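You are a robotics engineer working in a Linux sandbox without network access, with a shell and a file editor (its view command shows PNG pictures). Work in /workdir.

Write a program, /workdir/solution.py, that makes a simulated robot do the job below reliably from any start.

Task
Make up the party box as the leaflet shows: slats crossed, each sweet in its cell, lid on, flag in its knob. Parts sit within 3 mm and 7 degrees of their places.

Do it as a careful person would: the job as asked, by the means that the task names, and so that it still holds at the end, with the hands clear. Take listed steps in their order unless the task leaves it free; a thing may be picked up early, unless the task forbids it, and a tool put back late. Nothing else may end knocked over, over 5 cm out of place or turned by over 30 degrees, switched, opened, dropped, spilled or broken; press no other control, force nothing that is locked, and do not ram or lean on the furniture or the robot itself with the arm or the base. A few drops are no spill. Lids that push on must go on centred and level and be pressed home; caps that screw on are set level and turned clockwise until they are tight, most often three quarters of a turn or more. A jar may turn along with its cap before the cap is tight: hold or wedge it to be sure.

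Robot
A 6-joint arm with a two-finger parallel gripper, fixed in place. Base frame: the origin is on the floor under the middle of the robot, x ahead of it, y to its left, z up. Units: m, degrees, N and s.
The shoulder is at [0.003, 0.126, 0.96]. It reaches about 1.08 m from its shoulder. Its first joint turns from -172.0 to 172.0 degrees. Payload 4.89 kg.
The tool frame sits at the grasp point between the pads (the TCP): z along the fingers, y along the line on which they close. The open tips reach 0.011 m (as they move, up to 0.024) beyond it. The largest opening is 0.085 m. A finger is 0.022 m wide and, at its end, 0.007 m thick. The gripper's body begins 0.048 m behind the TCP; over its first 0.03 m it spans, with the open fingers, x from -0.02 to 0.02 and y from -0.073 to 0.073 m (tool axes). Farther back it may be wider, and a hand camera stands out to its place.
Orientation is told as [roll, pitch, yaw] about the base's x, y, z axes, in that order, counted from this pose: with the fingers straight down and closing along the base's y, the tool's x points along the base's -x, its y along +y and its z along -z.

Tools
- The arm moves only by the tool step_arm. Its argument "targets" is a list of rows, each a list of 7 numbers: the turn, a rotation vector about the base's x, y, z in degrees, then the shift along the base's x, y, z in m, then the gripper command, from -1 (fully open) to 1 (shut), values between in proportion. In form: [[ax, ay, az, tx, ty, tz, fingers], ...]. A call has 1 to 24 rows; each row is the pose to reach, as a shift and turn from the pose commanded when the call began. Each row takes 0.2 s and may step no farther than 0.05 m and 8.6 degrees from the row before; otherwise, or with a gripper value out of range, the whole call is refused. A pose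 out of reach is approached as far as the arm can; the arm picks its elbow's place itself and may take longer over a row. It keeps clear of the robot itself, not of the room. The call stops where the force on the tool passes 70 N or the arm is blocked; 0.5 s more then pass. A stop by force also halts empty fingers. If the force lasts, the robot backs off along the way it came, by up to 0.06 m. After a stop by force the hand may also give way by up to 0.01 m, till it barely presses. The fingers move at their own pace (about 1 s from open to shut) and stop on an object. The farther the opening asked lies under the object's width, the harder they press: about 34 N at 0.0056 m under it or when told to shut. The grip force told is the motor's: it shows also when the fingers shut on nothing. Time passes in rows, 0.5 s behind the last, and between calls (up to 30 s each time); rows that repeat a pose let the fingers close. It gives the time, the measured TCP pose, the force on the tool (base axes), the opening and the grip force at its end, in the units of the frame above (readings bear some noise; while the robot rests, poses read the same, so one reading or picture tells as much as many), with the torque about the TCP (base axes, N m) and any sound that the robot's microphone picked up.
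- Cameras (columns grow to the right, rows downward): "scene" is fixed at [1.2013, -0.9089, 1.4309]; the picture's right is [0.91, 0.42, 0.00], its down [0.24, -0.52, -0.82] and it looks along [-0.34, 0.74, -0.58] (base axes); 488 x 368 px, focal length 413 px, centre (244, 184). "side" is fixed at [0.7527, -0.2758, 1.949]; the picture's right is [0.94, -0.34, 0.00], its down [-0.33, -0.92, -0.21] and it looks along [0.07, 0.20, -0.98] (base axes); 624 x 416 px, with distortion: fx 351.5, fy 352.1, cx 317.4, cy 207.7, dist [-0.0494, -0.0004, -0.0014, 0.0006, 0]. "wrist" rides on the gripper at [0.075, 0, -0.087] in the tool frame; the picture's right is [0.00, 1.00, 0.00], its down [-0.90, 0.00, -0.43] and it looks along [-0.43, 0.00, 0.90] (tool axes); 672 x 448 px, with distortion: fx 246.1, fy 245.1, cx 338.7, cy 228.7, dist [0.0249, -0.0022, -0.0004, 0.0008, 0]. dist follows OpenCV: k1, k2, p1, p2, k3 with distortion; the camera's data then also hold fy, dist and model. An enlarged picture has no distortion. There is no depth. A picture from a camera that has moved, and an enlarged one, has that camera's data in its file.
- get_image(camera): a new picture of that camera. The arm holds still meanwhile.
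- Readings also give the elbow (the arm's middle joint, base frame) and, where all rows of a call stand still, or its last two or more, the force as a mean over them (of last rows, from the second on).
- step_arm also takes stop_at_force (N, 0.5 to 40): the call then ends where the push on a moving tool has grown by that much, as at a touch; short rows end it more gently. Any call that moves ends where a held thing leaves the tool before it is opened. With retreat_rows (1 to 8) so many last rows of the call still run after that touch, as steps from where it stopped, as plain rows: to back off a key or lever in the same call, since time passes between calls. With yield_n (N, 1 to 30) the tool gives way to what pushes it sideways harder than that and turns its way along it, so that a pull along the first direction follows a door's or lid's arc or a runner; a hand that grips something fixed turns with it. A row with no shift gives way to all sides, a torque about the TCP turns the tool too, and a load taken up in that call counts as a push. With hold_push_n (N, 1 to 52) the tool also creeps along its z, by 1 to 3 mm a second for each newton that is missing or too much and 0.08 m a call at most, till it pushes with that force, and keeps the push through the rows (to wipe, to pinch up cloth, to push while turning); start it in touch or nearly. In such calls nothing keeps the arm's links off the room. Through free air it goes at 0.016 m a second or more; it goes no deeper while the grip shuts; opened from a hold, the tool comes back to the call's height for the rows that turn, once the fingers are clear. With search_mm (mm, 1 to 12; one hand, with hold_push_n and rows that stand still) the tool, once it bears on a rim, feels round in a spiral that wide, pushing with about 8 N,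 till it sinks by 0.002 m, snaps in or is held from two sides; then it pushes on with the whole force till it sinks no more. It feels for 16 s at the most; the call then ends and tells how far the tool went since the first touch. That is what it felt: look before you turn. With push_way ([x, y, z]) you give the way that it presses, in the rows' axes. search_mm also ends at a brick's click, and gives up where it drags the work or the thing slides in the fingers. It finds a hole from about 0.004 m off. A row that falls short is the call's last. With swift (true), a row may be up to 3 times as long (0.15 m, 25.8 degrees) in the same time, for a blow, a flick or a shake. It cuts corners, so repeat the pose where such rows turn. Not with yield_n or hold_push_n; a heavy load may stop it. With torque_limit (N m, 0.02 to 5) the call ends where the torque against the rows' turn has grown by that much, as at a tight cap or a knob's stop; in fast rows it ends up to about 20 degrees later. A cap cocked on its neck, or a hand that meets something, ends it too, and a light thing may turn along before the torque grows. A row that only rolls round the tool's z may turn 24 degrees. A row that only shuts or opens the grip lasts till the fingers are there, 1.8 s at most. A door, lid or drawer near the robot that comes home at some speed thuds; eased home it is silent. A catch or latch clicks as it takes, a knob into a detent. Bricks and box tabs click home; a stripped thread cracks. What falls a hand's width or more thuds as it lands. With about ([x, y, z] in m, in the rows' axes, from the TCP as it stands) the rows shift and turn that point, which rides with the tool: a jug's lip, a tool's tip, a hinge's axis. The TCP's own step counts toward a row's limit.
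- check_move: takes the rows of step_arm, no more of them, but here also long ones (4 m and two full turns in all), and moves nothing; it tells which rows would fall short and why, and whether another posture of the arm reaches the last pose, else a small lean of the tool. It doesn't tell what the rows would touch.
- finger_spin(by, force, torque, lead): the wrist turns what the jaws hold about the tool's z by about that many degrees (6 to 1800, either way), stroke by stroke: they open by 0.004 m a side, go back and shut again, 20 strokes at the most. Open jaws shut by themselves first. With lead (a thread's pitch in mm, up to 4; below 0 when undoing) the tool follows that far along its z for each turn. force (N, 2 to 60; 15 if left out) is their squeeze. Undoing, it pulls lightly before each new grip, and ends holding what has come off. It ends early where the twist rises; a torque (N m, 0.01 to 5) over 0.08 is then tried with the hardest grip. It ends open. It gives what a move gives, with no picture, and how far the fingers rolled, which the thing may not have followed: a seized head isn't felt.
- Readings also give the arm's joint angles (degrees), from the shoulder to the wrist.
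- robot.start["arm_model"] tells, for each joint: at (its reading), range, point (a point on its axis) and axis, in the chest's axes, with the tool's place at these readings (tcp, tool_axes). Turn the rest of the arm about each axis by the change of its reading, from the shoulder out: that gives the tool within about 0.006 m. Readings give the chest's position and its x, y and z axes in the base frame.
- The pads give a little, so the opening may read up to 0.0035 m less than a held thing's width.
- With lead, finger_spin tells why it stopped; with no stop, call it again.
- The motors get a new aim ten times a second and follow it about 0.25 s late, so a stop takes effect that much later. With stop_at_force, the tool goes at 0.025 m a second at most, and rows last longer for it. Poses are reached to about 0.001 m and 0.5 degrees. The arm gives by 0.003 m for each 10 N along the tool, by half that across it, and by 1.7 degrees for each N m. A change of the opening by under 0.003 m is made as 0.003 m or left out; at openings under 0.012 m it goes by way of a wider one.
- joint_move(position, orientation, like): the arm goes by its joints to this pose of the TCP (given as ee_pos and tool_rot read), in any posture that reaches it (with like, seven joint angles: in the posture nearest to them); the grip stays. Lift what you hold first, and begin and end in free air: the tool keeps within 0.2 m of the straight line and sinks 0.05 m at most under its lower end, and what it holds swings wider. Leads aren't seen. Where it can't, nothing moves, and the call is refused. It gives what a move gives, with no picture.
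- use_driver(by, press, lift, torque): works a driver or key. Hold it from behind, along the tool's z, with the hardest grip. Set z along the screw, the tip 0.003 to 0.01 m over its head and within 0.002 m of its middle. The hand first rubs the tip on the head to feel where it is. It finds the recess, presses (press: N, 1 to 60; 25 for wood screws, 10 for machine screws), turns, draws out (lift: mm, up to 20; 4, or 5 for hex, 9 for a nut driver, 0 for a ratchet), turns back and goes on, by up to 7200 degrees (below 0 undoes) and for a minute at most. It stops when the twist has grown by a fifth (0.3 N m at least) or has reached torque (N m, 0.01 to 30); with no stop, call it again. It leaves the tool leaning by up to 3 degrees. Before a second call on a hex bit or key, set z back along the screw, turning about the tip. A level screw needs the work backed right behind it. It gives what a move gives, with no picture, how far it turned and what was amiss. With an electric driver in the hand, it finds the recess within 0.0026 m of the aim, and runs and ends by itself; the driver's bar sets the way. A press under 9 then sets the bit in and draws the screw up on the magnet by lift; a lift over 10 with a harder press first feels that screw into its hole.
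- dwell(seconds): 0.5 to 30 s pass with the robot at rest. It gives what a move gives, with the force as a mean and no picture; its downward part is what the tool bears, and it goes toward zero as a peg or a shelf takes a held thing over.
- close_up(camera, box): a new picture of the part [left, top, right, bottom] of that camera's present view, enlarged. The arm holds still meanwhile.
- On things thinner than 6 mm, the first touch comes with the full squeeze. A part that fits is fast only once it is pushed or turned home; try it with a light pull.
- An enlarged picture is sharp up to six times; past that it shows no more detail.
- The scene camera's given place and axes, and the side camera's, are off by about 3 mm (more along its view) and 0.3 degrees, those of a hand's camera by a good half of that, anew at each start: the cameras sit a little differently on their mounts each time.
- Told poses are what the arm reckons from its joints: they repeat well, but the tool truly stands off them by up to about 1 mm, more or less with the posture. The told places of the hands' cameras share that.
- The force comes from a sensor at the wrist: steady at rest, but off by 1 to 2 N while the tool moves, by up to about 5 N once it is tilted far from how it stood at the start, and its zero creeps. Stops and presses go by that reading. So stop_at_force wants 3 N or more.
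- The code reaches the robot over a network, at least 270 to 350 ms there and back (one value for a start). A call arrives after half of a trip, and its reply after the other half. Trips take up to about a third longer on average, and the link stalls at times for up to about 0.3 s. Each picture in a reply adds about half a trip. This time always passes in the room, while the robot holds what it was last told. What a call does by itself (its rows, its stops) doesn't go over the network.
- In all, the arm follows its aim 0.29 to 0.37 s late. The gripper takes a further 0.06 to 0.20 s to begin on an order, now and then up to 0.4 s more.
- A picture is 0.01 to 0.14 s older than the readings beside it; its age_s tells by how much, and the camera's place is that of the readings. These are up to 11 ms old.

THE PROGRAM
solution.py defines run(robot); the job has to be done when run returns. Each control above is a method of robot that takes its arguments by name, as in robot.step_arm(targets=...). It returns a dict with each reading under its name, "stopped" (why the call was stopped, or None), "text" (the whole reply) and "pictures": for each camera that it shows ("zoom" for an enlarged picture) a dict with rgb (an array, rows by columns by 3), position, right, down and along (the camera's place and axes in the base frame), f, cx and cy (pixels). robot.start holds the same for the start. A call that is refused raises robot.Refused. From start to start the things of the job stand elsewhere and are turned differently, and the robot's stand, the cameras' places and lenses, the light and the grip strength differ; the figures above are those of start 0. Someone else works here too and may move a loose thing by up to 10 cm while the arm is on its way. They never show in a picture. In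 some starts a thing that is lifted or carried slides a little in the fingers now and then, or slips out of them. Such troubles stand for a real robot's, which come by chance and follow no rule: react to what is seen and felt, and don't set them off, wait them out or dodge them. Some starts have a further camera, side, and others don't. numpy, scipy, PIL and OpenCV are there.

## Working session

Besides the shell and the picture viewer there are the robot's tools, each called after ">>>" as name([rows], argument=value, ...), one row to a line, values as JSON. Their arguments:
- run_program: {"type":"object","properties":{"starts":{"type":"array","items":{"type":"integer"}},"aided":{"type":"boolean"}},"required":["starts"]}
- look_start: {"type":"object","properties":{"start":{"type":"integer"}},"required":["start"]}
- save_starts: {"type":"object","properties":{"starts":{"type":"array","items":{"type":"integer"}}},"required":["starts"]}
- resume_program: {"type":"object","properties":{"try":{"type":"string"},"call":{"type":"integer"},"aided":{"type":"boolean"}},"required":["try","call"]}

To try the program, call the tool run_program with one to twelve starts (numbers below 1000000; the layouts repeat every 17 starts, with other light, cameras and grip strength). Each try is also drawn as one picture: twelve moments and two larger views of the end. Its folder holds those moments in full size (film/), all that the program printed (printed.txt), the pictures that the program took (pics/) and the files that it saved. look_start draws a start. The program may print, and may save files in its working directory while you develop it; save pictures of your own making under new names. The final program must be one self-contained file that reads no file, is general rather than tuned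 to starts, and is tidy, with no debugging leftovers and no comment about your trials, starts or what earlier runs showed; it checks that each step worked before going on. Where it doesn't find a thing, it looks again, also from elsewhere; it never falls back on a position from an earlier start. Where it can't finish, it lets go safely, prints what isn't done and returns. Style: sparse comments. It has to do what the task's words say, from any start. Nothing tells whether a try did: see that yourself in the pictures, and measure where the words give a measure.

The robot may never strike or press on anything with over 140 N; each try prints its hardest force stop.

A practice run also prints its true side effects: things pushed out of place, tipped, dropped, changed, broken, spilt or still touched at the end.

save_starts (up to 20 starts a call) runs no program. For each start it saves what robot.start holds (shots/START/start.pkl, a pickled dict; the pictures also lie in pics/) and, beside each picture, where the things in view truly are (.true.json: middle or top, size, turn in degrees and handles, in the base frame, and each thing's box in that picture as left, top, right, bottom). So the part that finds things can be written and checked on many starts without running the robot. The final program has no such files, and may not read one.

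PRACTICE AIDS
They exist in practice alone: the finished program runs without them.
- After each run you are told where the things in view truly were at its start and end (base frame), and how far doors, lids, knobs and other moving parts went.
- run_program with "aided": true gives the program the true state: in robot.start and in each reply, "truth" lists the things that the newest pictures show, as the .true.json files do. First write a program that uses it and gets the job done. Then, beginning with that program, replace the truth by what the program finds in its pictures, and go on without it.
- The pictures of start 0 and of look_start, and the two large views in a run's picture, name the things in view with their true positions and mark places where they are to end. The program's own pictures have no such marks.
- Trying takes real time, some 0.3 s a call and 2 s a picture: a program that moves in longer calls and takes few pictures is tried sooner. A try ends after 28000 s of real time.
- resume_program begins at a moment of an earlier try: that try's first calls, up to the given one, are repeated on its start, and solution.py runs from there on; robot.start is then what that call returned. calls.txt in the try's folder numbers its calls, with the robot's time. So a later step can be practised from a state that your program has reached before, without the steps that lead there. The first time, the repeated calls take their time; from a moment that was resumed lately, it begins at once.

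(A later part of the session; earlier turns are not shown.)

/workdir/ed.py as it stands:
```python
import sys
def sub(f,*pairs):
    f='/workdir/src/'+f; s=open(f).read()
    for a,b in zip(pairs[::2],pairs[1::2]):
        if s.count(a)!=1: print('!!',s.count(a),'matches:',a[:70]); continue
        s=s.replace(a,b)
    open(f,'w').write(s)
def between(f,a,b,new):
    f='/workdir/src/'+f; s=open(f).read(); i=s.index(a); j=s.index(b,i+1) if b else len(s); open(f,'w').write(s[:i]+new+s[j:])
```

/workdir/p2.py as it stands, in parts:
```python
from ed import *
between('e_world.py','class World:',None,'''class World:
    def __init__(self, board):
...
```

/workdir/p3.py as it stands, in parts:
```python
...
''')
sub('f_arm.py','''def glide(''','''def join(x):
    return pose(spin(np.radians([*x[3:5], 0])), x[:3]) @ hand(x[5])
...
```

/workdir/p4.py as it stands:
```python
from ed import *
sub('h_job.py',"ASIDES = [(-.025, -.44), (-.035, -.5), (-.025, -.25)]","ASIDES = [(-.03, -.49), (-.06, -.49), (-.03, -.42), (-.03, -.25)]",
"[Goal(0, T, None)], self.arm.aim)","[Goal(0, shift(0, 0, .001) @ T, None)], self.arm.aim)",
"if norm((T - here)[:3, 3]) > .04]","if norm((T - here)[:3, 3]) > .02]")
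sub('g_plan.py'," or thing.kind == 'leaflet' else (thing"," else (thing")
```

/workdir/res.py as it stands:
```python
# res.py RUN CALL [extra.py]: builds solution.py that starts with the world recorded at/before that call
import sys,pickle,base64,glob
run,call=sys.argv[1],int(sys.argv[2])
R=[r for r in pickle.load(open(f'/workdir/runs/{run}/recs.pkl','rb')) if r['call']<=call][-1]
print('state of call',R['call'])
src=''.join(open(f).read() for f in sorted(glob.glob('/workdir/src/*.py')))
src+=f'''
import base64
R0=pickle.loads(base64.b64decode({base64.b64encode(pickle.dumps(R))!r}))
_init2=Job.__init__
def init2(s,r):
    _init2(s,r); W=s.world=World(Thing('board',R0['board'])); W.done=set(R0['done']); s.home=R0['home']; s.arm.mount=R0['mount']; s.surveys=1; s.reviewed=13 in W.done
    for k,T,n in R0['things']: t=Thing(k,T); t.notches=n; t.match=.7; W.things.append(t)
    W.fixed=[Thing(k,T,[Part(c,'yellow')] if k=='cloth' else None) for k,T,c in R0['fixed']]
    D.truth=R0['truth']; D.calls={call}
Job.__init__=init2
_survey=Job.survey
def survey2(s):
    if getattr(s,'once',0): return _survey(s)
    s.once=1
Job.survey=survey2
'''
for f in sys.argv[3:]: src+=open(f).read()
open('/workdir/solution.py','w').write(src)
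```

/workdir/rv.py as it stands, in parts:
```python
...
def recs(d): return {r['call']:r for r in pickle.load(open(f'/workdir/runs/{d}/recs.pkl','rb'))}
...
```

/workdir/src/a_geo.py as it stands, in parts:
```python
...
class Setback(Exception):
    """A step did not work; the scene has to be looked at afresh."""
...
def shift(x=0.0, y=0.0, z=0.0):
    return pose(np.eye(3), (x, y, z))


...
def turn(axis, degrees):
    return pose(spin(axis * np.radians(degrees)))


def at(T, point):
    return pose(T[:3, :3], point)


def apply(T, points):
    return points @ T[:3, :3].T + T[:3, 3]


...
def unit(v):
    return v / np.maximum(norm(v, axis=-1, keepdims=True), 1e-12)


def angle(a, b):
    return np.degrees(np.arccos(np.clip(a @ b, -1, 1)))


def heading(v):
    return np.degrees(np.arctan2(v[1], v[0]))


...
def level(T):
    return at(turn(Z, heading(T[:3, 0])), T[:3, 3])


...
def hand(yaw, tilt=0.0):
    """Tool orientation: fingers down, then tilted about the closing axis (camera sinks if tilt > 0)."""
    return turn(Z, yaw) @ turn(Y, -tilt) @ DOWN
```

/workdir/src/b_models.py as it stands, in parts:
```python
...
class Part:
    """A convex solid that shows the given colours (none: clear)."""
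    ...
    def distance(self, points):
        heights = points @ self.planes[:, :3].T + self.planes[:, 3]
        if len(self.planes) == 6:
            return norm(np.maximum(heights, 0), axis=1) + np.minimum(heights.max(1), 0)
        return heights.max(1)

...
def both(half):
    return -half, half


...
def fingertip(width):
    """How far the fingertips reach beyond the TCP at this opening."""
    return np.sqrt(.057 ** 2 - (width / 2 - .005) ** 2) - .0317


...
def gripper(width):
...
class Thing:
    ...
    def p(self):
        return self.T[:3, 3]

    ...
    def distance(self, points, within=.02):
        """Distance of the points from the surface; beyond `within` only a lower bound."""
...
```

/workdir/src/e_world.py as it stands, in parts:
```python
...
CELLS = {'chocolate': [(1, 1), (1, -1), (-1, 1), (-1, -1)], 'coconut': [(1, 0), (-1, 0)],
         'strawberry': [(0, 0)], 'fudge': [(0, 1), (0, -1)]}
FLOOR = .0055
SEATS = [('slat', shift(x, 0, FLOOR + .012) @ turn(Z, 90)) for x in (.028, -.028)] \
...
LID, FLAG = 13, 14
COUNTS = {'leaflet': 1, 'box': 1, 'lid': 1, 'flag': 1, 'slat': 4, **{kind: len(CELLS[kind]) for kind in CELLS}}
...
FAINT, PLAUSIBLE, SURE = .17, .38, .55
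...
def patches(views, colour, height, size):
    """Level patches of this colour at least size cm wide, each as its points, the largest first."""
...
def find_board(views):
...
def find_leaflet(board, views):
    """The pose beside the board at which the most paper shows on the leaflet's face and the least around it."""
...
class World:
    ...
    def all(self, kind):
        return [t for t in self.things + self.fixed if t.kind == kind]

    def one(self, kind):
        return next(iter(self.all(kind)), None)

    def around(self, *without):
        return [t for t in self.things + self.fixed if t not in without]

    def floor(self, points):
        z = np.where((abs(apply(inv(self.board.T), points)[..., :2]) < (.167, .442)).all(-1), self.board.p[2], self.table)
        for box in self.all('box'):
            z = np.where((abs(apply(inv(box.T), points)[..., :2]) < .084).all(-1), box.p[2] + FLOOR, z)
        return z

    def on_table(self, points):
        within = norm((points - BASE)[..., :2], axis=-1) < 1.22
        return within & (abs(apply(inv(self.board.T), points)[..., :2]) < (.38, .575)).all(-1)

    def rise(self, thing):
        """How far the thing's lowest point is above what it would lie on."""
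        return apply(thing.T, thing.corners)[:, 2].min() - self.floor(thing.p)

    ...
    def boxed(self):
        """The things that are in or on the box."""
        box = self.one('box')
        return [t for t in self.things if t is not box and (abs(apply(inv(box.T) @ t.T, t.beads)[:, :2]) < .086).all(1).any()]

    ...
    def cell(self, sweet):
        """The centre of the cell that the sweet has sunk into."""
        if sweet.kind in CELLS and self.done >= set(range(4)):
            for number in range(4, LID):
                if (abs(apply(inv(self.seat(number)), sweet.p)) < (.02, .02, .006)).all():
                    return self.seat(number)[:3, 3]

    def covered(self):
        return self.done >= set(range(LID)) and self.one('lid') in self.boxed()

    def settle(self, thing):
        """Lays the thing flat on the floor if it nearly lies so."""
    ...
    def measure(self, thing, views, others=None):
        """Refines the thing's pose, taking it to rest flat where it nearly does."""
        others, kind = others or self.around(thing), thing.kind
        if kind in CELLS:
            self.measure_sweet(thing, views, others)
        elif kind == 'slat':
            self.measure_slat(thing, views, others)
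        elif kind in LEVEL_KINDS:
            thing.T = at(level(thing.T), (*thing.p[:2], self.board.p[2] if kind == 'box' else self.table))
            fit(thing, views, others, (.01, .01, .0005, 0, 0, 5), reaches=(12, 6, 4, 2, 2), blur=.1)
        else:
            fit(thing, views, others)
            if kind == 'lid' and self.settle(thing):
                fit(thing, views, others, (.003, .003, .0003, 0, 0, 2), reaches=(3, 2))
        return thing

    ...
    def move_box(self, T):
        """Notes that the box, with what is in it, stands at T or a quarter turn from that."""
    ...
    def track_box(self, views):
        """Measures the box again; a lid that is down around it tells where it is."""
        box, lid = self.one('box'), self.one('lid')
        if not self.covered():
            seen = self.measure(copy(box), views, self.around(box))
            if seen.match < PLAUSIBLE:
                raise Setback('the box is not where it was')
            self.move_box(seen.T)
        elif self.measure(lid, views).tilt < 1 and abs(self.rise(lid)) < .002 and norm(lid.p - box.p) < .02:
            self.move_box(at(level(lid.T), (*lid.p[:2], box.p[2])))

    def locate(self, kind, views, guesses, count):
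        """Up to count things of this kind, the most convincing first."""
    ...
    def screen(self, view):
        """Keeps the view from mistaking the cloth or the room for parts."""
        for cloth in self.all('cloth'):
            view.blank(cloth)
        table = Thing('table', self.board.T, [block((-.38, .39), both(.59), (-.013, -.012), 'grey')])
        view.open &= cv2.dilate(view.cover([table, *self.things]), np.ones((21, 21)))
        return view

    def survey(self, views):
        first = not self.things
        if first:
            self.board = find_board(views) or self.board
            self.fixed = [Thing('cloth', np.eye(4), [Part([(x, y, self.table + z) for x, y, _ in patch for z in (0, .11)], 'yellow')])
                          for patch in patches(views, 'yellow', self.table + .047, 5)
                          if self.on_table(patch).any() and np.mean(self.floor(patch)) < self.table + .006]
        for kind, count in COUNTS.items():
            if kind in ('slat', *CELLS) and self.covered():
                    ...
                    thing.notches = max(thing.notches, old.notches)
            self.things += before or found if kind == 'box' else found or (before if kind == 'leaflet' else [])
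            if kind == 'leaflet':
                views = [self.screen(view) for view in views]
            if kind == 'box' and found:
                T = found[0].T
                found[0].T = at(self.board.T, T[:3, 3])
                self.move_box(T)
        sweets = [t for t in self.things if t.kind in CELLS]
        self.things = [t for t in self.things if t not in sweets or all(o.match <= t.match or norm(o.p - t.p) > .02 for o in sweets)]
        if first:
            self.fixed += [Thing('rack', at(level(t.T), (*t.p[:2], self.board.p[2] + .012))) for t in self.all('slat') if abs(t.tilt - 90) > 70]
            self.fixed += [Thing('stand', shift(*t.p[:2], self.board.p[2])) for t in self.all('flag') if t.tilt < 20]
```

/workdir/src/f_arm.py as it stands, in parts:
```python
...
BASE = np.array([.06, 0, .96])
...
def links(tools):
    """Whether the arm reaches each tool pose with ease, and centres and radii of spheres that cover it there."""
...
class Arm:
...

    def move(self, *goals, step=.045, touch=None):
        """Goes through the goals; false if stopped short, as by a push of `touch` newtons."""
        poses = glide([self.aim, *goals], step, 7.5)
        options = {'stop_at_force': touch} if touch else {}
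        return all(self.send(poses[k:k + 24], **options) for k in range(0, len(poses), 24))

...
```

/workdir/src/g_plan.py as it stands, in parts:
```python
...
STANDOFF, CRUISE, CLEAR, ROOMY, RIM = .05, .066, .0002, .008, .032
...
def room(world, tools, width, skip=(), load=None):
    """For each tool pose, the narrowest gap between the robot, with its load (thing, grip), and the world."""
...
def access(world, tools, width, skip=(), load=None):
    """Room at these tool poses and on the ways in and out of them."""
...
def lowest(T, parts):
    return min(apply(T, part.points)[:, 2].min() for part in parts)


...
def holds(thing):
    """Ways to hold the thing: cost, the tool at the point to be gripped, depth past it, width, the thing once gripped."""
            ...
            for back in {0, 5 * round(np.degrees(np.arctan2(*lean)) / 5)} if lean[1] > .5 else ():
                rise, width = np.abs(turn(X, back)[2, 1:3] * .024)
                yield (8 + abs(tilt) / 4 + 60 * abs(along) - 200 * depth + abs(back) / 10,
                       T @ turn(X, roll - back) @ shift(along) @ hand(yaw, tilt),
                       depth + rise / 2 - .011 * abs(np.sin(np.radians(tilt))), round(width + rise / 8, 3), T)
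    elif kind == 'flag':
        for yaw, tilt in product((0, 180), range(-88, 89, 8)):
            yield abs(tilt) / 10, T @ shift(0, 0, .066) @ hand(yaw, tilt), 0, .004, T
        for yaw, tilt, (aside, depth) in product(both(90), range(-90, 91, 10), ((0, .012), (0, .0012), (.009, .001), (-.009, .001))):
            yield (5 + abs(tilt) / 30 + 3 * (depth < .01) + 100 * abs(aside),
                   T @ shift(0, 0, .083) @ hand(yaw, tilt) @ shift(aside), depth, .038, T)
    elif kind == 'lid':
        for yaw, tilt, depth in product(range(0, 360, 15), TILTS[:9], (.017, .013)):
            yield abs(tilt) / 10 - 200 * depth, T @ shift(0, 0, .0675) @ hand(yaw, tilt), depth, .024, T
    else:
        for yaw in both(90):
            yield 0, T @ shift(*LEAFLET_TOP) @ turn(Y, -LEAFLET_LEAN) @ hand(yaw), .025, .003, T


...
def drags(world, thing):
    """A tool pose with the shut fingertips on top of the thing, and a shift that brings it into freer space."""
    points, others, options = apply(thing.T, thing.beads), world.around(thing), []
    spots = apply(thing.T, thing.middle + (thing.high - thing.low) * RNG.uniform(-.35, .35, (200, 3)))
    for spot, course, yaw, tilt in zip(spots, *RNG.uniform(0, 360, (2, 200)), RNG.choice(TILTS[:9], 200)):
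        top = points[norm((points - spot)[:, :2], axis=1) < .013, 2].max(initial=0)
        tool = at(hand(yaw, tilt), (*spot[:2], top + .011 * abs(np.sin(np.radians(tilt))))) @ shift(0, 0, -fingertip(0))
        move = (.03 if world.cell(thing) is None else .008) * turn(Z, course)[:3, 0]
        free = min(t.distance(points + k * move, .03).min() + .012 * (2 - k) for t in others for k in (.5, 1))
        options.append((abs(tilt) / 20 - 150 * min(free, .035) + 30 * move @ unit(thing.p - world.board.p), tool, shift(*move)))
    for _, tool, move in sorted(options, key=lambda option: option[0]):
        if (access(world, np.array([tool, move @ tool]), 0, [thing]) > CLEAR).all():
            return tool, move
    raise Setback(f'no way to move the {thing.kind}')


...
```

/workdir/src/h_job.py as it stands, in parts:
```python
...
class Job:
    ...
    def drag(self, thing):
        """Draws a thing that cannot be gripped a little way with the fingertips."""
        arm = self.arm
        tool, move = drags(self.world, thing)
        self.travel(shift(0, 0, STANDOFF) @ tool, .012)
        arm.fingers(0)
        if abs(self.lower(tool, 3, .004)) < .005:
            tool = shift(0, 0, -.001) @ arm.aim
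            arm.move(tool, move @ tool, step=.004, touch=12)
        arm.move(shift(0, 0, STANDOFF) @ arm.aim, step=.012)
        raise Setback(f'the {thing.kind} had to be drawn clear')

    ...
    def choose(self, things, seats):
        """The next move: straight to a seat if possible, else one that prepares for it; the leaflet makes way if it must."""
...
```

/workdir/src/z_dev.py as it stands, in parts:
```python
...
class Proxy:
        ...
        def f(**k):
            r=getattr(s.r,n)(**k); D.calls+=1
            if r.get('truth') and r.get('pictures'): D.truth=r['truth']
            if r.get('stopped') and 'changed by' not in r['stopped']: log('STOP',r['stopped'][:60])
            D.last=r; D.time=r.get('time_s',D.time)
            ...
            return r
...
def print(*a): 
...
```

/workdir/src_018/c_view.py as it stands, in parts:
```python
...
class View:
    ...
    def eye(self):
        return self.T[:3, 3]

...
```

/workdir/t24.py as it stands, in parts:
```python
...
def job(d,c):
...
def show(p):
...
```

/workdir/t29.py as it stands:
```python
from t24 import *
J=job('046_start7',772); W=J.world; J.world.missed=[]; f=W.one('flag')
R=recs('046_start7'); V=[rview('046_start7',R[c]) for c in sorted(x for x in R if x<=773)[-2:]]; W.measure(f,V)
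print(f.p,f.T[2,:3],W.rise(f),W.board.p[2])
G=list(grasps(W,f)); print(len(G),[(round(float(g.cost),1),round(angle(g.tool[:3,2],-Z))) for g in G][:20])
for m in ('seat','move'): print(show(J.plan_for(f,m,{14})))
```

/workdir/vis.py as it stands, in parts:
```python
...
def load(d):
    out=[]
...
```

```bash
cd /workdir; grep -n "^\[15[0-9][0-9]\]\|^\[16[0-4][0-9]\]" runs/046_start7/log.txt | grep -v "fing\|lower" | cut -c1-260 | head -30; cat src/d_fit.py | head -150
```

```text
195:[1501] survey 17 slat 0.70 | slat 0.70 | slat 0.70 | slat 0.70 | choc 0.70 | choc 0.70 | choc 0.70 | choc 0.70 | coco 0.70 | coco 0.70 | stra 0.70 | fudg 0.70 | fudg 0.70 | leaf 0.55 | box 0.70 | lid 0.63 | flag 0.88 T97
196:[1506]  box box e-0.5,1.1,0.9 y-0.6 t0/0 m0.70 lid e-0.5,0.1,0.3 y-0.6 t0/0 m0.70 off13:-0.0,-0.0,-0.6 TRUE 0.0,1.0,0.0
197:[1511]  insp flag e0.3,1.1,0.8 y-0.1 t94/94 m0.88 
198:[1511] == drag flag e0.3,1.1,0.8 y-0.1 t94/94 m0.88
201:[1516] SETBACK in drag the flag had to be drawn clear ['flag e0.3,1.1,0.8 y-0.1 t94/94 m0.88']
202:[1534] survey 17 slat 0.70 | slat 0.70 | slat 0.70 | slat 0.70 | choc 0.70 | choc 0.70 | choc 0.70 | choc 0.70 | coco 0.70 | coco 0.70 | stra 0.70 | fudg 0.70 | fudg 0.70 | leaf 0.56 | box 0.70 | lid 0.63 | flag 0.83 T92
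203:[1539]  box box e-0.1,0.9,0.9 y-0.5 t0/0 m0.70 lid e-0.1,-0.1,0.2 y-0.5 t0/0 m0.71 off13:0.0,0.0,-0.7 TRUE 0.0,1.0,0.0
204:[1544]  insp flag e0.0,0.4,0.2 y0.2 t90/90 m0.90 
205:[1544] == drag flag e0.0,0.4,0.2 y0.2 t90/90 m0.90
208:[1549] SETBACK in drag the flag had to be drawn clear ['flag e0.0,0.4,0.2 y0.2 t90/90 m0.90']
209:[1565] survey 8 leaf 0.52 | box 0.70 | lid 0.57 | flag 0.86 T92 | coco 0.48 | coco 0.45 | stra 0.44 | fudg 0.41 T154
210:[1565] SETBACK in survey not everything is in sight []
211:[1581] survey 8 coco 0.48 | coco 0.45 | stra 0.44 | fudg 0.41 T154 | leaf 0.39 | box 0.70 | lid 0.62 | flag 0.79 T91
212:[1586]  box box e-0.3,1.1,0.9 y-0.6 t0/0 m0.70 lid e-0.3,0.0,0.4 y-0.6 t0/0 m0.60 off13:0.0,-0.0,-0.4 TRUE 0.0,1.0,0.0
213:[1591] SETBACK in inspect_box the box is not where it was []
214:[1607] survey 9 leaf 0.55 | box 0.70 | lid 0.62 | flag 0.81 T92 | choc 0.40 T73 | coco 0.49 | coco 0.47 | stra 0.48 T64 | fudg 0.43 T129
215:[1612] SETBACK in inspect_box the box is not where it was []
216:[1628] survey 8 leaf 0.42 | box 0.70 | lid 0.64 | flag 0.83 T92 | coco 0.50 | coco 0.44 | stra 0.45 T63 | fudg 0.53 T148
217:[1633] SETBACK in inspect_box the box is not where it was []
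218:[1633] Traceback (most recent call last):
264:[1633] END [9, 13] t 4420.0 cpu 440
# ---------------------------------------------------------------- finding and measuring things

def solve(residuals, x, scale):
    """Robust least squares over parameters that each have a unit prior about zero."""
    count = len(x)
    for _ in range(4):
        r = residuals(x)
        J = np.stack([(residuals(x + 1e-3 * e) - r) / 1e-3 for e in np.eye(count)], 1)
        weighted = J.T / (1 + (r / scale) ** 2)
        x = x - np.linalg.solve(weighted @ J + np.eye(count), weighted @ r + x)
    return x


def edges(view, thing, others, reach):
    """Matches the thing's visible outline to the picture."""
    eye, found = apply(inv(thing.T), view.eye), []
    for part in thing.parts:
        if not part.colours:
            continue
        local, outward = part.outline(eye, 3 / view.f[0])
        points = apply(thing.T, local)
        beside = points + outward @ thing.T[:3, :3].T * norm(local - eye, axis=1)[:, None] * 1.5 / view.f[0]
        pixels = view.project(points)
        normals = unit(view.project(beside) - pixels)
        seen = view.open[view.cell(pixels + 2 * normals)] & view.open[view.cell(pixels - 2 * normals)] > 0
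        seen[seen] = ~view.screened(beside[seen], [thing, *others], part)
        if seen.any():
            hits, strength = view.seek(pixels[seen], normals[seen], reach, view.map(part.colours + part.contents))
            found.append(np.c_[local[seen], hits, normals[seen], strength > 1])
    return np.vstack(found) if found else np.zeros((0, 8))


def misfit(view, T, found):
    return ((view.project(apply(T, found[:, :3])) - found[:, 3:5]) * found[:, 5:7]).sum(1)


def fit(thing, views, others=(), slack=(.01, .01, .01, 15, 15, 15), axes=None, reaches=(6, 4, 2, 2), blur=.35):
    """Refines the thing's pose from edges; slack is the doubt in m and degrees along and about the axes."""
    others = [o for o in others if o is not thing]
    frame = at(np.eye(4) if axes is None else axes, apply(thing.T, thing.middle))
    rest, slack = inv(frame) @ thing.T, np.append(slack[:3], np.radians(slack[3:]))

    def moved(x):
        return frame @ pose(spin(x[3:6] * slack[3:]), x[:3] * slack[:3]) @ rest

    def residuals(x):
        """The last parameter lets blur swell or shrink the outline."""
        return np.concatenate([misfit(v, moved(x), h) for v, h in zip(views, hits)]) + blur * x[6]

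    x = np.zeros(7)
    for reach in reaches:
        found = [edges(view, thing, others, reach) for view in views]
        hits = [f[f[:, 7] > 0] for f in found]
        x = solve(residuals, x, reach / 4)
        thing.T = moved(x)
    good = np.sum(abs(residuals(x)) < 1.5)
    thing.match = np.sqrt(good / (sum(map(len, found)) + 5) * likeness(thing.kind, thing.T[None], views, [thing, *others])[0])
    return thing


@lru_cache(maxsize=None)
def skin(kind):
    """Surface points and normals of a shape, grouped by colour."""
    groups = {}
    for part in SHAPES[kind]:
        if part.colours:
            points, normals = part.scatter(int(60 + 1e5 * part.hull.area))
            bare = np.all([other.distance(points + 5e-4 * normals) > 0 for other in SHAPES[kind]], axis=0)
            bare &= (normals[:, 2] < .99) | (not part.contents)
            if any(other.contents == part.colours for other in SHAPES[kind]):
                normals = unit(normals + .7 * Z)  # the cup hides its filling from below
            groups.setdefault(part.colours, []).append(np.c_[points, normals][bare])
    return [(colours, RNG.permutation(np.vstack(rows))) for colours, rows in groups.items()]


def likeness(kind, poses, views, screens=None, count=150):
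    """How well the pictures show the shape's colours at each of these poses, from 0 to 1."""
    logs, weights = [], []
    witnesses = sum(view.open[view.cell(view.project(poses[:, :3, 3]))] for view in views)
    for colours, rows in skin(kind):
        points, normals = spread(poses, rows[:count, :3]), rows[:count, 3:] @ poses[:, :3, :3].transpose(0, 2, 1)
        total = np.full(len(poses), .05 * points.shape[1])
        shown = .1 * total
        for view in views:
            cell = view.cell(view.project(points))
            weight = np.maximum((normals * unit(view.eye - points)).sum(2), 0) * view.open[cell]
            if screens:
                weight[0] *= ~view.screened(points[0] + 5e-4 * normals[0], screens)
            shown += (weight * view.map(colours)[cell]).sum(1)
            total += weight.sum(1)
        logs.append(np.log(shown / total + .03))
        weights.append(total / points.shape[1])
    return np.exp(np.average(logs, axis=0, weights=weights)) * np.where((witnesses < 2) & (len(views) > 2), .5, 1)


def jolt(poses, kind, size, floor):
    """Randomly disturbed copies of the poses, kept above the floor."""
    shape = Thing(kind, np.eye(4))
    count = len(poses)
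    arms = np.array([np.delete(shape.high - shape.low, k).max() / 2 for k in range(3)])
    doubt = size * RNG.normal(size=(count, 6)) * (RNG.random((count, 6)) < RNG.uniform(.2, .8, (count, 1)))
    if kind in LEVEL_KINDS:
        doubt *= (3, 3, 0, 0, 0, 1)
    out = poses.copy()
    out[:, :3, :3] = poses[:, :3, :3] @ Rotation.from_rotvec(doubt[:, 3:] / arms * 1.5).as_matrix()
    out[:, :3, 3] += np.einsum('nij,nj->ni', poses[:, :3, :3], doubt[:, :3]) + (poses - out)[:, :3, :3] @ shape.middle
    lowest = (out[:, 2, :3] @ shape.corners.T).min(1) + out[:, 2, 3]
    out[:, 2, 3] += np.maximum(floor(out[:, :3, 3]) - .002 - lowest, 0)
    return out


def climb(kind, T, views, floor, sizes=(.012, .008, .005, .003, .002, .001)):
    for size in sizes:
        poses = np.concatenate([T[None], jolt(np.repeat(T[None], 150, 0), kind, size, floor)])
        T = poses[np.argmax(likeness(kind, poses, views, count=400 if kind == 'box' else 80))]
    return T


def calibrated(view, tool):
    """The camera's true mount, from the edges of the open fingers' pads (bright side to dark side)."""
    rows = []
    for s in (-1, 1):
        for a, b, normal in (((.011, .0493, -.0228), (.011, .0493, -.0068), Y), ((.011, .04425, -.0228), (.011, .04425, .0032), -Y),
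                             ((-.005, .04269, .0112), (.005, .04269, .0112), -Z), ((-.011, .04269, -.0148), (-.011, .04269, .0032), X)):
            rows += [np.r_[p, np.subtract(b, a), normal] * np.tile((1, s, 1), 3) for p in np.linspace(a, b, 14)]
    points, along, across = np.split(np.array(rows), 3, axis=1)
    view.T = tool @ MOUNT

    def error(x):
        return MOUNT @ pose(spin(.002 * x[3:]), .002 * x[:3]) @ inv(MOUNT)

    x = np.zeros(6)
    for reach in (15, 9, 5, 3):
        pixels, ahead, beside = (view.project(apply(tool @ error(x), points + 1e-4 * d)) for d in (0, along, across))
        normals = unit(ahead - pixels)[:, ::-1] * (1, -1)
        normals *= np.sign(((beside - pixels) * normals).sum(1))[:, None]
        hits, strength = view.seek(pixels, normals, reach, view.image.mean(2) / 40)
        found = np.c_[points, hits, normals][strength > 1]
        x = solve(lambda x: misfit(view, tool @ error(x), found), x, reach / 4)
    return inv(error(x)) @ MOUNT, np.sum(abs(misfit(view, tool @ error(x), found)) < 1.5) / len(points)
```

```bash
cd /workdir; cat rv.py bench.py; python - <<'E'
import pickle,numpy as np
np.set_printoptions(precision=3,suppress=True)
for r in pickle.load(open('runs/046_start7/recs.pkl','rb')):
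    if 1545<r['call']<1592 and r['things']:
        print(r['call'],sorted(r['done']),[(k,T[:3,3]) for k,T,n in r['things'] if k in('box','lid')])
E
```

```text
# recorded runs made with the dev harness
from dv import *
def recs(d): return {r['call']:r for r in pickle.load(open(f'/workdir/runs/{d}/recs.pkl','rb'))}
def rview(d,r):
    calls=[int(l.split()[0]) for l in open(f'/workdir/runs/{d}/calls.txt') if 'get_image' in l or 'close_up' in l]
    fs=sorted(glob.glob(f"/workdir/runs/{d}/pics/*.json"),key=lambda f:int(f.split('/')[-1].split('_')[0])); fs=[f for f in fs if '/000_' not in f]
    f=fs[len(fs)-len(calls)+calls.index(r['call'])]
    p=json.load(open(f)); p['rgb']=cv2.imread(f[:-5]+'.png')[...,::-1].copy()
    v=View(p,r['T']@r['mount'],[Thing('gripper',r['T'],gripper(round(r['width'],3)))]); v.tool=r['T']; v.rec=r; return v
def rworld(r):
    W=World(Thing('board',r['board']))
    for k,T,n in r['things']: t=Thing(k,T); t.notches=n; W.things.append(t)
    W.fixed=[Thing(k,T,[Part(c,'yellow')] if k=='cloth' else None) for k,T,c in r['fixed']]
    return W
# bench.py [pattern]: replays every recorded survey from scratch, compares with the truth
from rv import *
import sys,re,os
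from multiprocessing import Pool
def cases(pat):
    out=[]
    for f in sorted(glob.glob(f'/workdir/runs/{pat}/log.txt')):
        d=f.split('/')[-2]
        if not os.path.exists(f'/workdir/runs/{d}/recs.pkl'): continue
        cs=[int(m) for m in re.findall(r'^\[(\d+)\] survey',open(f).read(),re.M)]
        if cs and cs[0]<20: out+=[(d,c) for c in cs[:4]]
    return out
def one(a):
    d,c=a; R=recs(d); cs=sorted(x for x in R if x<=c)[-7 if d>'035' else -5:]
    try: V=[rview(d,R[x]) for x in cs]
    except Exception as e: return f'{d}:{c} no pics'
    L=[]
    for x in cs:
        for t in truths(R[x]['truth']):
            if not any(o.kind==t.kind and norm(o.centre-t.centre)<.004 for o in L): L.append(t)
    if not L: return f'{d}:{c} no truth'
    W=World(Thing('board',R[cs[0]]['board'])); t0=time.process_time(); W.survey(V); s=''
    mid=lambda t:apply(t.T,np.array([0,0,OFF.get(t.kind,0)]))
    for t in L:
        e=min([(norm(mid(o)-t.centre),o.match,o.tilt) for o in W.all(t.kind)],default=(9,0,0))
        if e[0]>(.012 if t.kind!='leaflet' else .02): s+=f' MISS {t.kind}{t.centre} T{t.true_tilt} e{e[0]*1000:.0f}'
        elif t.kind in CELLS and abs(e[2]-t.true_tilt)>25: s+=f' tilt {t.kind[:4]} {e[2]:.0f}/{t.true_tilt}'
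        elif e[1]<.46: s+=f' weak {t.kind[:4]} {e[1]:.2f}'
    for o in W.things:
        if o.kind not in('leaflet','box') and all(norm(mid(o)-t.centre)>.012 for t in L if t.kind==o.kind): s+=f' FALSE {o.kind}{o.p.round(2)} {o.match:.2f}'
    return f'{d}:{c} n{len(W.things)} {time.process_time()-t0:.0f}s'+s
if __name__=='__main__':
    C=[c for p in sys.argv[1:] for c in (cases(p) if ':' not in p else [(p.split(':')[0],int(p.split(':')[1]))])]
    with Pool(2) as P:
        res=P.map(one,C,1)
    ok=[r for r in res if len(r.split())==3]
    print(len(ok),'clean of',len(res),'mean t',np.mean([float(r.split()[2][:-1]) for r in res if r.split()[1][0]=='n' and r.split()[1]!='no']))
    print('\n'.join(r for r in res if r not in ok))
1552 [0, 1, 2, 3, 4, 5, 6, 7, 8, 9, 10, 11, 12, 13] [('box', array([ 0.877, -0.13 ,  0.753])), ('lid', array([ 0.877, -0.13 ,  0.758]))]
1554 [0, 1, 2, 3, 4, 5, 6, 7, 8, 9, 10, 11, 12, 13] [('box', array([ 0.877, -0.13 ,  0.753])), ('lid', array([ 0.877, -0.13 ,  0.758]))]
1556 [0, 1, 2, 3, 4, 5, 6, 7, 8, 9, 10, 11, 12, 13] [('box', array([ 0.877, -0.13 ,  0.753])), ('lid', array([ 0.877, -0.13 ,  0.758]))]
1558 [0, 1, 2, 3, 4, 5, 6, 7, 8, 9, 10, 11, 12, 13] [('box', array([ 0.877, -0.13 ,  0.753])), ('lid', array([ 0.877, -0.13 ,  0.758]))]
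1560 [0, 1, 2, 3, 4, 5, 6, 7, 8, 9, 10, 11, 12, 13] [('box', array([ 0.877, -0.13 ,  0.753])), ('lid', array([ 0.877, -0.13 ,  0.758]))]
1563 [0, 1, 2, 3, 4, 5, 6, 7, 8, 9, 10, 11, 12, 13] [('box', array([ 0.877, -0.13 ,  0.753])), ('lid', array([ 0.877, -0.13 ,  0.758]))]
1565 [0, 1, 2, 3, 4, 5, 6, 7, 8, 9, 10, 11, 12, 13] [('box', array([ 0.877, -0.13 ,  0.753])), ('lid', array([ 0.877, -0.13 ,  0.758]))]
1568 [0, 1, 2, 3, 4, 5, 6, 7, 8, 9, 10, 11, 12, 13] [('box', array([ 0.494, -0.512,  0.752])), ('lid', array([ 0.877, -0.13 ,  0.757]))]
1570 [0, 1, 2, 3, 4, 5, 6, 7, 8, 9, 10, 11, 12, 13] [('box', array([ 0.494, -0.512,  0.752])), ('lid', array([ 0.877, -0.13 ,  0.757]))]
1572 [0, 1, 2, 3, 4, 5, 6, 7, 8, 9, 10, 11, 12, 13] [('box', array([ 0.494, -0.512,  0.752])), ('lid', array([ 0.877, -0.13 ,  0.757]))]
1574 [0, 1, 2, 3, 4, 5, 6, 7, 8, 9, 10, 11, 12, 13] [('box', array([ 0.494, -0.512,  0.752])), ('lid', array([ 0.877, -0.13 ,  0.757]))]
1576 [0, 1, 2, 3, 4, 5, 6, 7, 8, 9, 10, 11, 12, 13] [('box', array([ 0.494, -0.512,  0.752])), ('lid', array([ 0.877, -0.13 ,  0.757]))]
1579 [0, 1, 2, 3, 4, 5, 6, 7, 8, 9, 10, 11, 12, 13] [('box', array([ 0.494, -0.512,  0.752])), ('lid', array([ 0.877, -0.13 ,  0.757]))]
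1581 [0, 1, 2, 3, 4, 5, 6, 7, 8, 9, 10, 11, 12, 13] [('box', array([ 0.494, -0.512,  0.752])), ('lid', array([ 0.877, -0.13 ,  0.757]))]
1583 [0, 1, 2, 3, 4, 5, 6, 7, 8, 9, 10, 11, 12, 13] [('box', array([ 0.879, -0.13 ,  0.753])), ('lid', array([ 0.877, -0.131,  0.758]))]
1586 [0, 1, 2, 3, 4, 5, 6, 7, 8, 9, 10, 11, 12, 13] [('box', array([ 0.879, -0.13 ,  0.753])), ('lid', array([ 0.877, -0.131,  0.758]))]
1588 [9, 13] [('box', array([ 0.877, -0.13 ,  0.753])), ('lid', array([ 0.877, -0.13 ,  0.758]))]
1591 [9, 13] [('box', array([ 0.877, -0.13 ,  0.753])), ('lid', array([ 0.877, -0.13 ,  0.758]))]
```

```bash
cd /workdir; grep "^\[99[0-9]\]" runs/046_start7/log.txt | cut -c1-200; grep -n "^ *99[3-8] " runs/046_start7/calls.txt | cut -c1-400; grep -c FORCE runs/046_start7/log.txt; grep FORCE runs/046_start7/log.txt | head
```

```text
[992]  insp flag e0.1,0.6,0.7 y0.2 t90/90 m0.92 
[992] == drag flag e0.1,0.6,0.7 y0.2 t90/90 m0.92
[994]  fing 0.0000 0.0 28.0
[995]  lower -1.6 [0.4, -0.4, 0.7]
[996] STOP stopped in row 9: the force on the tool passed its limit at 
[997] SETBACK in drag the flag had to be drawn clear ['flag e0.1,0.6,0.7 y0.2 t90/90 m0.92']
993:993 2610.7 s step_arm
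994:994 2612.1 s step_arm
995:995 2616.1 s step_arm
996:996 2618.8 s step_arm
997:997 2620.8 s step_arm
998:998 2622.6 s step_arm
0
```

```bash
cd /workdir; cp -r src src_046; python - <<'E'
from ed import *
sub('e_world.py',
"""        return self.done >= set(range(LID)) and self.one('lid') in self.boxed()
""","""        return self.done >= set(range(LID)) and (LID in self.done or self.one('lid') in self.boxed())
""",
"""            if kind == 'lid' and self.settle(thing):""","""            if (kind == 'lid' or thing.tilt > 60) and self.settle(thing):""",
"""        elif self.measure(lid, views).tilt < 1 and abs(self.rise(lid)) < .002 and norm(lid.p - box.p) < .02:
            self.move_box(at(level(lid.T), (*lid.p[:2], box.p[2])))
""","""        elif self.measure(lid, views).tilt < 1.5 and abs(lid.p[2] - box.p[2] - FLOOR) < .002:
            if LID in self.done or norm(lid.p - box.p) < .02:
                self.move_box(at(level(lid.T), (*lid.p[:2], box.p[2])))
""")
between('e_world.py',"    def survey(self, views):","        sweets = [t for t in self.things if t.kind in CELLS]",'''    def renew(self, kind, views):
        """Finds the things of this kind anew; the leaflet, the box and a lid on it are not given up for lost."""
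        before, self.things = self.all(kind), [t for t in self.things if t.kind != kind]
        guesses = [t.T for t in before] + [box.T @ T for box in self.all('box') for k, T in SEATS if k == kind]
        if kind == 'leaflet':
            found = [self.measure(Thing(kind, T), views) for T in guesses + [find_leaflet(self.board, views)]]
            found = [t for t in found if t.match >= max(PLAUSIBLE, *(t.match for t in found))][:1]
        else:
            found = self.locate(kind, views, guesses, COUNTS[kind])
        for thing, old in product(found, before):
            if norm(thing.T - old.T) < .1 and norm(thing.p - old.p) < .005:
                thing.notches = max(thing.notches, old.notches)
        if kind != 'box':
            self.things += found or (before if kind == 'leaflet' or kind == 'lid' and LID in self.done else [])
        elif before or found:
            self.things += before or [Thing(kind, at(self.board.T, found[0].p))]
            if found and (found[0].match > SURE or norm(found[0].p - self.one('box').p) < .13):
                self.move_box(found[0].T)

    def survey(self, views):
        first = not self.things
        if first:
            self.board = find_board(views) or self.board
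            self.fixed = [Thing('cloth', np.eye(4), [Part([(x, y, self.table + z) for x, y, _ in patch for z in (0, .11)], 'yellow')])
                          for patch in patches(views, 'yellow', self.table + .047, 5)
                          if self.on_table(patch).any() and np.mean(self.floor(patch)) < self.table + .006]
        for kind in COUNTS:
            if kind in ('leaflet', 'lid', 'flag') or not self.covered():
                self.renew(kind, views)
            if kind == 'leaflet':
                views = [self.screen(view) for view in views]
''')
sub('g_plan.py',
"""        for yaw, tilt, (aside, depth) in product(both(90), range(-90, 91, 10), ((0, .012), (0, .0012), (.009, .001), (-.009, .001))):
            yield (5 + abs(tilt) / 30 + 3 * (depth < .01) + 100 * abs(aside),
""","""        for yaw, tilt, aside, depth in product(both(90), range(-90, 91, 10), (0, .009, -.009), (.012, .001, -.0003)):
            yield (5 + abs(tilt) / 30 + 3 * (depth < .01) + (depth < 0) + 100 * abs(aside),
""")
sub('f_arm.py',
"""    def move(self, *goals, step=.045, touch=None):""","""    def move(self, *goals, step=.045, touch=None, **options):""",
"""        options = {'stop_at_force': touch} if touch else {}
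""","""        options.update({'stop_at_force': touch} if touch else {})
""")
sub('h_job.py',
"""            tool = shift(0, 0, -.001) @ arm.aim
            arm.move(tool, move @ tool, step=.004, touch=12)
""","""            arm.move(move @ arm.aim, step=.003, hold_push_n=3)
""")
E
./mk.sh; head -20 dv.py; python t29.py
```

```text
1817 solution.py
# dev helpers: load the sources and recorded pictures
import pickle,glob,json,sys,time
src=''.join(open(f).read() for f in sorted(glob.glob('/workdir/src/[a-y]_*.py')))
exec(compile(src,'core','exec'))
from mont import mont
np.set_printoptions(precision=4,suppress=True,linewidth=200)
Bs={0:(.825,-.13),1:(.825,-.18),2:(.875,-.23),3:(.825,-.13),4:(.825,-.23),5:(.775,-.23),6:(.875,-.18),7:(.875,-.13),8:(.875,-.23),9:(.875,-.13),10:(.775,-.18),11:(.925,-.13),12:(.925,-.13),13:(.925,-.08),14:(.875,-.18),15:(.825,-.28),16:(.875,-.23)}
def shots(d): return pickle.load(open(f'/workdir/runs/{d}/shots.pkl','rb'))
def oldview(s,mount=None):
    T=pose(s['R'],s['p']); v=View(s,T@(MOUNT if mount is None else mount),[Thing('gripper',T,gripper(round(s['w'],4)))]); v.tool=T; v.tag=s['tag']; v.truth=s.get('truth'); return v
KEY={'slat':'slat','chocolate':'chocolate','coconut':'coconut','strawberry':'strawberry','fudge':'fudge','lid':'lid','flag':'flag','leaflet':'leaflet','box':'box'}
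OFF={'lid':.0335,'flag':.0425,'box':.016,'leaflet':.133}
def truths(T):
    out=[]
    for t in (T['things'] if isinstance(T,dict) else T or []):
        k=[k for k in KEY if k in t['name']]
        if not k or 'yaw' not in t: continue
        k=k[0]; M=at(turn(Z,0 if k=='leaflet' else t['yaw'])@turn(X,t.get('tilt',0)),t['centre'])@shift(0,0,-OFF.get(k,0))
        th=Thing(k,M); th.true_tilt=t.get('tilt',0); th.centre=np.array(t['centre']); out.append(th)
    return out
[ 0.828  -0.4267  0.7547] [-0.  1.  0.] 0.00021089348636782468 0.7523920213709513
0 []
None
None
```

```bash
cd /workdir; cat >> t29.py <<'E'
print(f.T)
H=list(holds(f)); alone=copy(W); alone.things,alone.fixed=[f],[]
for c,fr,d,w,T in H:
    tool=fr@shift(0,0,d-fingertip(w))
    if angle(tool[:3,2],-Z)<15 and w>.01:
        t=tool[None]; print(round(c,1),d,round(angle(tool[:3,2],-Z)),links(t)[0],access(W,t,w+.015,[f]),room(W,t,w,[f]),room(alone,t,w+.015),lowest(tool,gripper(w))-W.board.p[2],lowest(tool,gripper(round(w+.015,3)))-W.board.p[2])
print([(t.kind,t.p.round(3)) for t in W.around(f) if norm(t.p-f.p)<.15])
E
python t29.py
```

```text
[ 0.828  -0.4267  0.7547] [-0.  1.  0.] 0.00021089348636782468 0.7523920213709513
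0 []
None
None
[[ 0.9995  0.      0.0315  0.828 ]
 [ 0.0315  0.     -0.9995 -0.4267]
 [-0.      1.      0.      0.7547]
 [ 0.      0.      0.      1.    ]]
7.7 0.012 10 [False] [-1.] [-1.] [-1.] -0.011416923059639261 -0.00899007983935507
10.7 0.001 10 [False] [-1.] [-1.] [-1.] -0.0005840374947120308 0.0018428057255721608
11.7 -0.0003 10 [False] [-1.] [-1.] [-1.] 0.0006962126175066308 0.0031230558377908224
8.6 0.012 10 [False] [-1.] [-1.] [-1.] -0.009854090768196322 -0.00742724754791213
11.6 0.001 10 [False] [-1.] [-1.] [-1.] 0.0009787947967309085 0.0034056380170151
12.6 -0.0003 10 [False] [-1.] [-1.] [-1.] 0.00225904490894957 0.004685888129233762
8.6 0.012 10 [False] [-1.] [-1.] [-1.] -0.0129797553510822 -0.010552912130798009
11.6 0.001 10 [False] [-1.] [-1.] [-1.] -0.00214686978615497 0.0002799734341292215
12.6 -0.0003 10 [False] [-1.] [-1.] [-1.] -0.0008666196739363086 0.001560223546347883
8.0 0.012 0 [False] [-1.] [-1.] [-1.] -0.009689102982655795 -0.007224821842992335
11.0 0.001 0 [False] [-1.] [-1.] [-1.] 0.0013108970173439927 0.0037751781570074527
12.0 -0.0003 0 [False] [-1.] [-1.] [-1.] 0.0026108970173439605 0.005075178157007421
8.9 0.012 0 [False] [-1.] [-1.] [-1.] -0.009689104310386387 -0.007224823170722927
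11.9 0.001 0 [False] [-1.] [-1.] [-1.] 0.0013108956896134005 0.0037751768292768606
12.9 -0.0003 0 [False] [-1.] [-1.] [-1.] 0.0026108956896133684 0.0050751768292768284
8.9 0.012 0 [False] [-1.] [-1.] [-1.] -0.009689101654925203 -0.007224820515261743
11.9 0.001 0 [False] [-1.] [-1.] [-1.] 0.0013108983450745848 0.003775179484738045
12.9 -0.0003 0 [False] [-1.] [-1.] [-1.] 0.0026108983450745527 0.005075179484738013
8.0 0.012 0 [False] [-1.] [-1.] [-1.] -0.009689102982655795 -0.007224821842992335
11.0 0.001 0 [False] [-1.] [-1.] [-1.] 0.0013108970173439927 0.0037751781570074527
12.0 -0.0003 0 [False] [-1.] [-1.] [-1.] 0.0026108970173439605 0.005075178157007421
8.9 0.012 0 [False] [-1.] [-1.] [-1.] -0.009689101654925203 -0.007224820515261743
11.9 0.001 0 [False] [-1.] [-1.] [-1.] 0.0013108983450745848 0.003775179484738045
12.9 -0.0003 0 [False] [-1.] [-1.] [-1.] 0.0026108983450745527 0.005075179484738013
8.9 0.012 0 [False] [-1.] [-1.] [-1.] -0.009689104310386387 -0.007224823170722927
11.9 0.001 0 [False] [-1.] [-1.] [-1.] 0.0013108956896134005 0.0037751768292768606
12.9 -0.0003 0 [False] [-1.] [-1.] [-1.] 0.0026108956896133684 0.0050751768292768284
7.7 0.012 10 [False] [-1.] [-1.] [-1.] -0.011416923059639261 -0.00899007983935507
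10.7 0.001 10 [False] [-1.] [-1.] [-1.] -0.0005840374947120308 0.0018428057255721608
11.7 -0.0003 10 [False] [-1.] [-1.] [-1.] 0.0006962126175066308 0.0031230558377908224
8.6 0.012 10 [False] [-1.] [-1.] [-1.] -0.0129797553510822 -0.010552912130798009
11.6 0.001 10 [False] [-1.] [-1.] [-1.] -0.00214686978615497 0.0002799734341292215
12.6 -0.0003 10 [False] [-1.] [-1.] [-1.] -0.0008666196739363086 0.001560223546347883
8.6 0.012 10 [False] [-1.] [-1.] [-1.] -0.009854090768196322 -0.00742724754791213
11.6 0.001 10 [False] [-1.] [-1.] [-1.] 0.0009787947967309085 0.0034056380170151
12.6 -0.0003 10 [False] [-1.] [-1.] [-1.] 0.00225904490894957 0.004685888129233762
[]
```

```bash
cd /workdir; python - <<'E'
from ed import *
between('g_plan.py',"        for yaw, tilt, aside, depth in product(both(90), range(-90, 91, 10)","    elif kind == 'lid':",
"""        for yaw, tilt, (aside, depth) in product(both(90), range(-130, 131, 10), ((0, .012), (0, .001), (.009, .0007), (-.009, .0007))):
            yield (5 + abs(tilt) / 30 + 3 * (depth < .01) + 100 * abs(aside),
                   T @ shift(0, 0, .083) @ hand(yaw, tilt) @ shift(aside), depth, .038, T)
""")
E
head -6 t29.py > t.tmp; mv t.tmp t29.py; python t29.py
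cat > t30.py <<'E'
# flat flag at random places: is there a plan?
from t24 import *
J=job('046_start7',772); W=J.world; f=W.one('flag'); rng=np.random.default_rng(1); W.missed=[]
for k in range(24):
    q=apply(W.board.T,np.array([rng.uniform(-.17,.2),rng.uniform(-.47,.47),0]))
    f.T=at(turn(Z,rng.uniform(0,360))@turn(X,90),q); f.T=shift(0,0,.0002-W.rise(f))@f.T
    if min(t.distance(apply(f.T,f.beads)).min() for t in W.around(f))<.001: continue
    t0=time.time(); p=J.choose([f],{14})
    print(q[:2].round(2),round(norm((q-BASE)[:2]),2),round(heading(f.T[:3,2])),show(p),'%.0fs'%(time.time()-t0))
E
python t30.py
```

```text
[ 0.828  -0.4267  0.7547] [-0.  1.  0.] 0.00021089348636782468 0.7523920213709513
8 [(12.4, 10), (12.5, 10), (12.6, 20), (12.7, 20), (12.9, 30), (13.1, 30), (13.4, 40), (13.5, 40)]
None
flag T90 -> None [ 0.764 -0.41   0.755] yaw -88,-88 tilt 10,10 lean 10,10 w0.038 c13.4
[ 1.01 -0.31] 1.0 62 None 0s
[ 0.83 -0.47] 0.91 55 flag T90 -> None [ 0.764 -0.41   0.755] yaw -125,-85 tilt -10,-10 lean 10,10 w0.038 c13.7 1s
[ 0.74 -0.35] 0.77 -180 flag T90 -> 14 [ 0.878 -0.129  0.807] yaw -180,-1 tilt -20,70 lean 20,70 w0.038 c11.8 0s
[ 0.77 -0.14] 0.72 -97 None 2s
[1.02 0.08] 0.96 105 None 0s
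[ 0.77 -0.45] 0.84 -101 flag T90 -> 14 [ 0.878 -0.129  0.807] yaw -101,-1 tilt -10,80 lean 10,80 w0.038 c16.5 0s
[ 0.85 -0.49] 0.93 134 flag T90 -> None [ 0.744 -0.45   0.755] yaw -46,-86 tilt 0,0 lean 0,0 w0.038 c12.6 1s
[ 0.68 -0.1 ] 0.63 75 flag T90 -> 14 [ 0.878 -0.129  0.807] yaw 75,-1 tilt -60,30 lean 60,30 w0.038 c11.4 0s
[0.69 0.  ] 0.63 -143 flag T90 -> 14 [ 0.878 -0.129  0.807] yaw -143,-1 tilt -10,80 lean 10,80 w0.038 c8.8 0s
[ 0.88 -0.36] 0.9 -148 flag T90 -> 14 [ 0.878 -0.129  0.807] yaw -148,-1 tilt -10,80 lean 10,80 w0.038 c12.8 0s
[ 0.96 -0.42] 0.99 -161 flag T90 -> 14 [ 0.878 -0.129  0.807] yaw -161,-1 tilt -10,80 lean 10,80 w0.038 c12.8 0s
[ 0.73 -0.52] 0.85 -142 flag T90 -> 14 [ 0.878 -0.129  0.807] yaw -142,-1 tilt -60,30 lean 60,30 w0.038 c10.2 0s
[0.98 0.22] 0.95 80 None 0s
[ 0.77 -0.59] 0.92 142 None 0s
[0.93 0.19] 0.89 11 flag T90 -> None [0.804 0.09  0.755] yaw 11,91 tilt 20,20 lean 20,20 w0.038 c14.0 1s
[0.74 0.  ] 0.68 -160 flag T90 -> 14 [ 0.878 -0.129  0.807] yaw -160,-1 tilt -60,30 lean 60,30 w0.038 c11.3 0s
[ 1.02 -0.46] 1.06 84 None 0s
```

```bash
cd /workdir; python - <<'E'
from ed import *
sub('g_plan.py',
"""        move = (.03 if world.cell(thing) is None else .008) * turn(Z, course)[:3, 0]
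        free = min(t.distance(points + k * move, .03).min() + .012 * (2 - k) for t in others for k in (.5, 1))
        options.append((abs(tilt) / 20 - 150 * min(free, .035) + 30 * move @ unit(thing.p - world.board.p), tool, shift(*move)))
""","""        move = (.04 if world.cell(thing) is None else .008) * turn(Z, course)[:3, 0]
        free = min(t.distance(points + k * move, .03).min() + .012 * (2 - k) for t in others for k in (.5, 1))
        remote = 30 * norm(spot + move - world.board.p) + 60 * max(norm((spot + move - BASE)[:2]), .8)
        options.append((abs(tilt) / 20 - 150 * min(free, .035) + remote, tool, shift(*move)))
""","""brings it into freer space.""","""brings it into freer or nearer space.""")
sub('h_job.py',
"""            arm.move(move @ arm.aim, step=.003, hold_push_n=3)
        arm.move(shift(0, 0, STANDOFF) @ arm.aim, step=.012)
        raise Setback(f'the {thing.kind} had to be drawn clear')
""","""            arm.move(move @ arm.aim, step=.003, hold_push_n=3)
        arm.move(shift(0, 0, STANDOFF) @ arm.aim, step=.012)
        raise Setback(f'the {thing.kind} had to be drawn clear')
""")
E
cat > x.tmp <<'E'
UPTO=14; PICK=[14]; ROUNDS=7; SALT=20; FIRST=False
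E
cat tort.py x.tmp > tx.py; python res.py 042_start7 713 tx.py
```

```text
state of call 712
```

>>> resume_program(try="042_start7", call=713, aided=true)

```text
start 7: the program ran to its end; ended at 3133 s after 516 calls; force stops 0; side effects: sweets morango0 broken; picture: runs/047_start7/film.png
truly, at the start (base frame, m): divider slat middle [0.81, 0.165, 0.764], turned -180.0 degrees; divider slat middle [0.81, 0.205, 0.764], turned -180.0 degrees; divider slat middle [0.81, 0.245, 0.764], turned -180.0 degrees; divider slat middle [0.81, 0.285, 0.764], turned -180.0 degrees; chocolate sweet middle [1.018, 0.051, 0.757], turned -169.0 degrees; chocolate sweet middle [0.825, 0.08, 0.769], turned -103.0 degrees; chocolate sweet middle [0.749, 0.012, 0.769], turned 110.0 degrees; chocolate sweet middle [0.951, -0.369, 0.769], turned -61.0 degrees; coconut sweet middle [1.039, -0.079, 0.757], turned 134.0 degrees; coconut sweet middle [0.806, 0.01, 0.769], turned -97.0 degrees; peanut fudge middle [0.87, 0.025, 0.768], turned 90.0 degrees; peanut fudge middle [0.749, 0.333, 0.756], turned 12.0 degrees; strawberry sweet middle [0.852, 0.328, 0.757], turned -1.0 degrees; window lid middle [0.766, -0.497, 0.785], turned -69.0 degrees; little flag middle [0.76, -0.292, 0.794], turned 90.0 degrees; yellow t-shirt middle [0.562, 0.246, 0.772], its own corners (two of the hem, then the upper outer ends) [[0.641, 0.25, 0.741], [0.569, 0.242, 0.741], [0.513, 0.344, 0.741], [0.617, 0.169, 0.741]], the middle of its top edge [0.478, 0.269, 0.745], 20% lying open
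truly, at the end (base frame, m): divider slat middle [0.848, -0.131, 0.77], turned 90.0 degrees; divider slat middle [0.905, -0.132, 0.77], turned 90.0 degrees; divider slat middle [0.878, -0.102, 0.77], turned 180.0 degrees; divider slat middle [0.877, -0.159, 0.77], turned 180.0 degrees; chocolate sweet middle [0.934, -0.075, 0.775], turned -166.0 degrees; chocolate sweet middle [0.82, -0.187, 0.775], turned -123.0 degrees; chocolate sweet middle [0.933, -0.188, 0.775], turned 152.0 degrees; chocolate sweet middle [0.821, -0.076, 0.775], turned -106.0 degrees; coconut sweet middle [0.821, -0.131, 0.775], turned -139.0 degrees; coconut sweet middle [0.933, -0.132, 0.775], turned -101.0 degrees; peanut fudge middle [0.878, -0.075, 0.774], turned 78.0 degrees; peanut fudge middle [0.878, -0.187, 0.774], turned -5.0 degrees; strawberry sweet middle [0.877, -0.132, 0.775], turned -2.0 degrees; window lid middle [0.878, -0.132, 0.791], turned -90.0 degrees; little flag middle [0.878, -0.133, 0.849], turned -90.0 degrees; sweets box middle [0.878, -0.131, 0.768], turned 90.0 degrees
```

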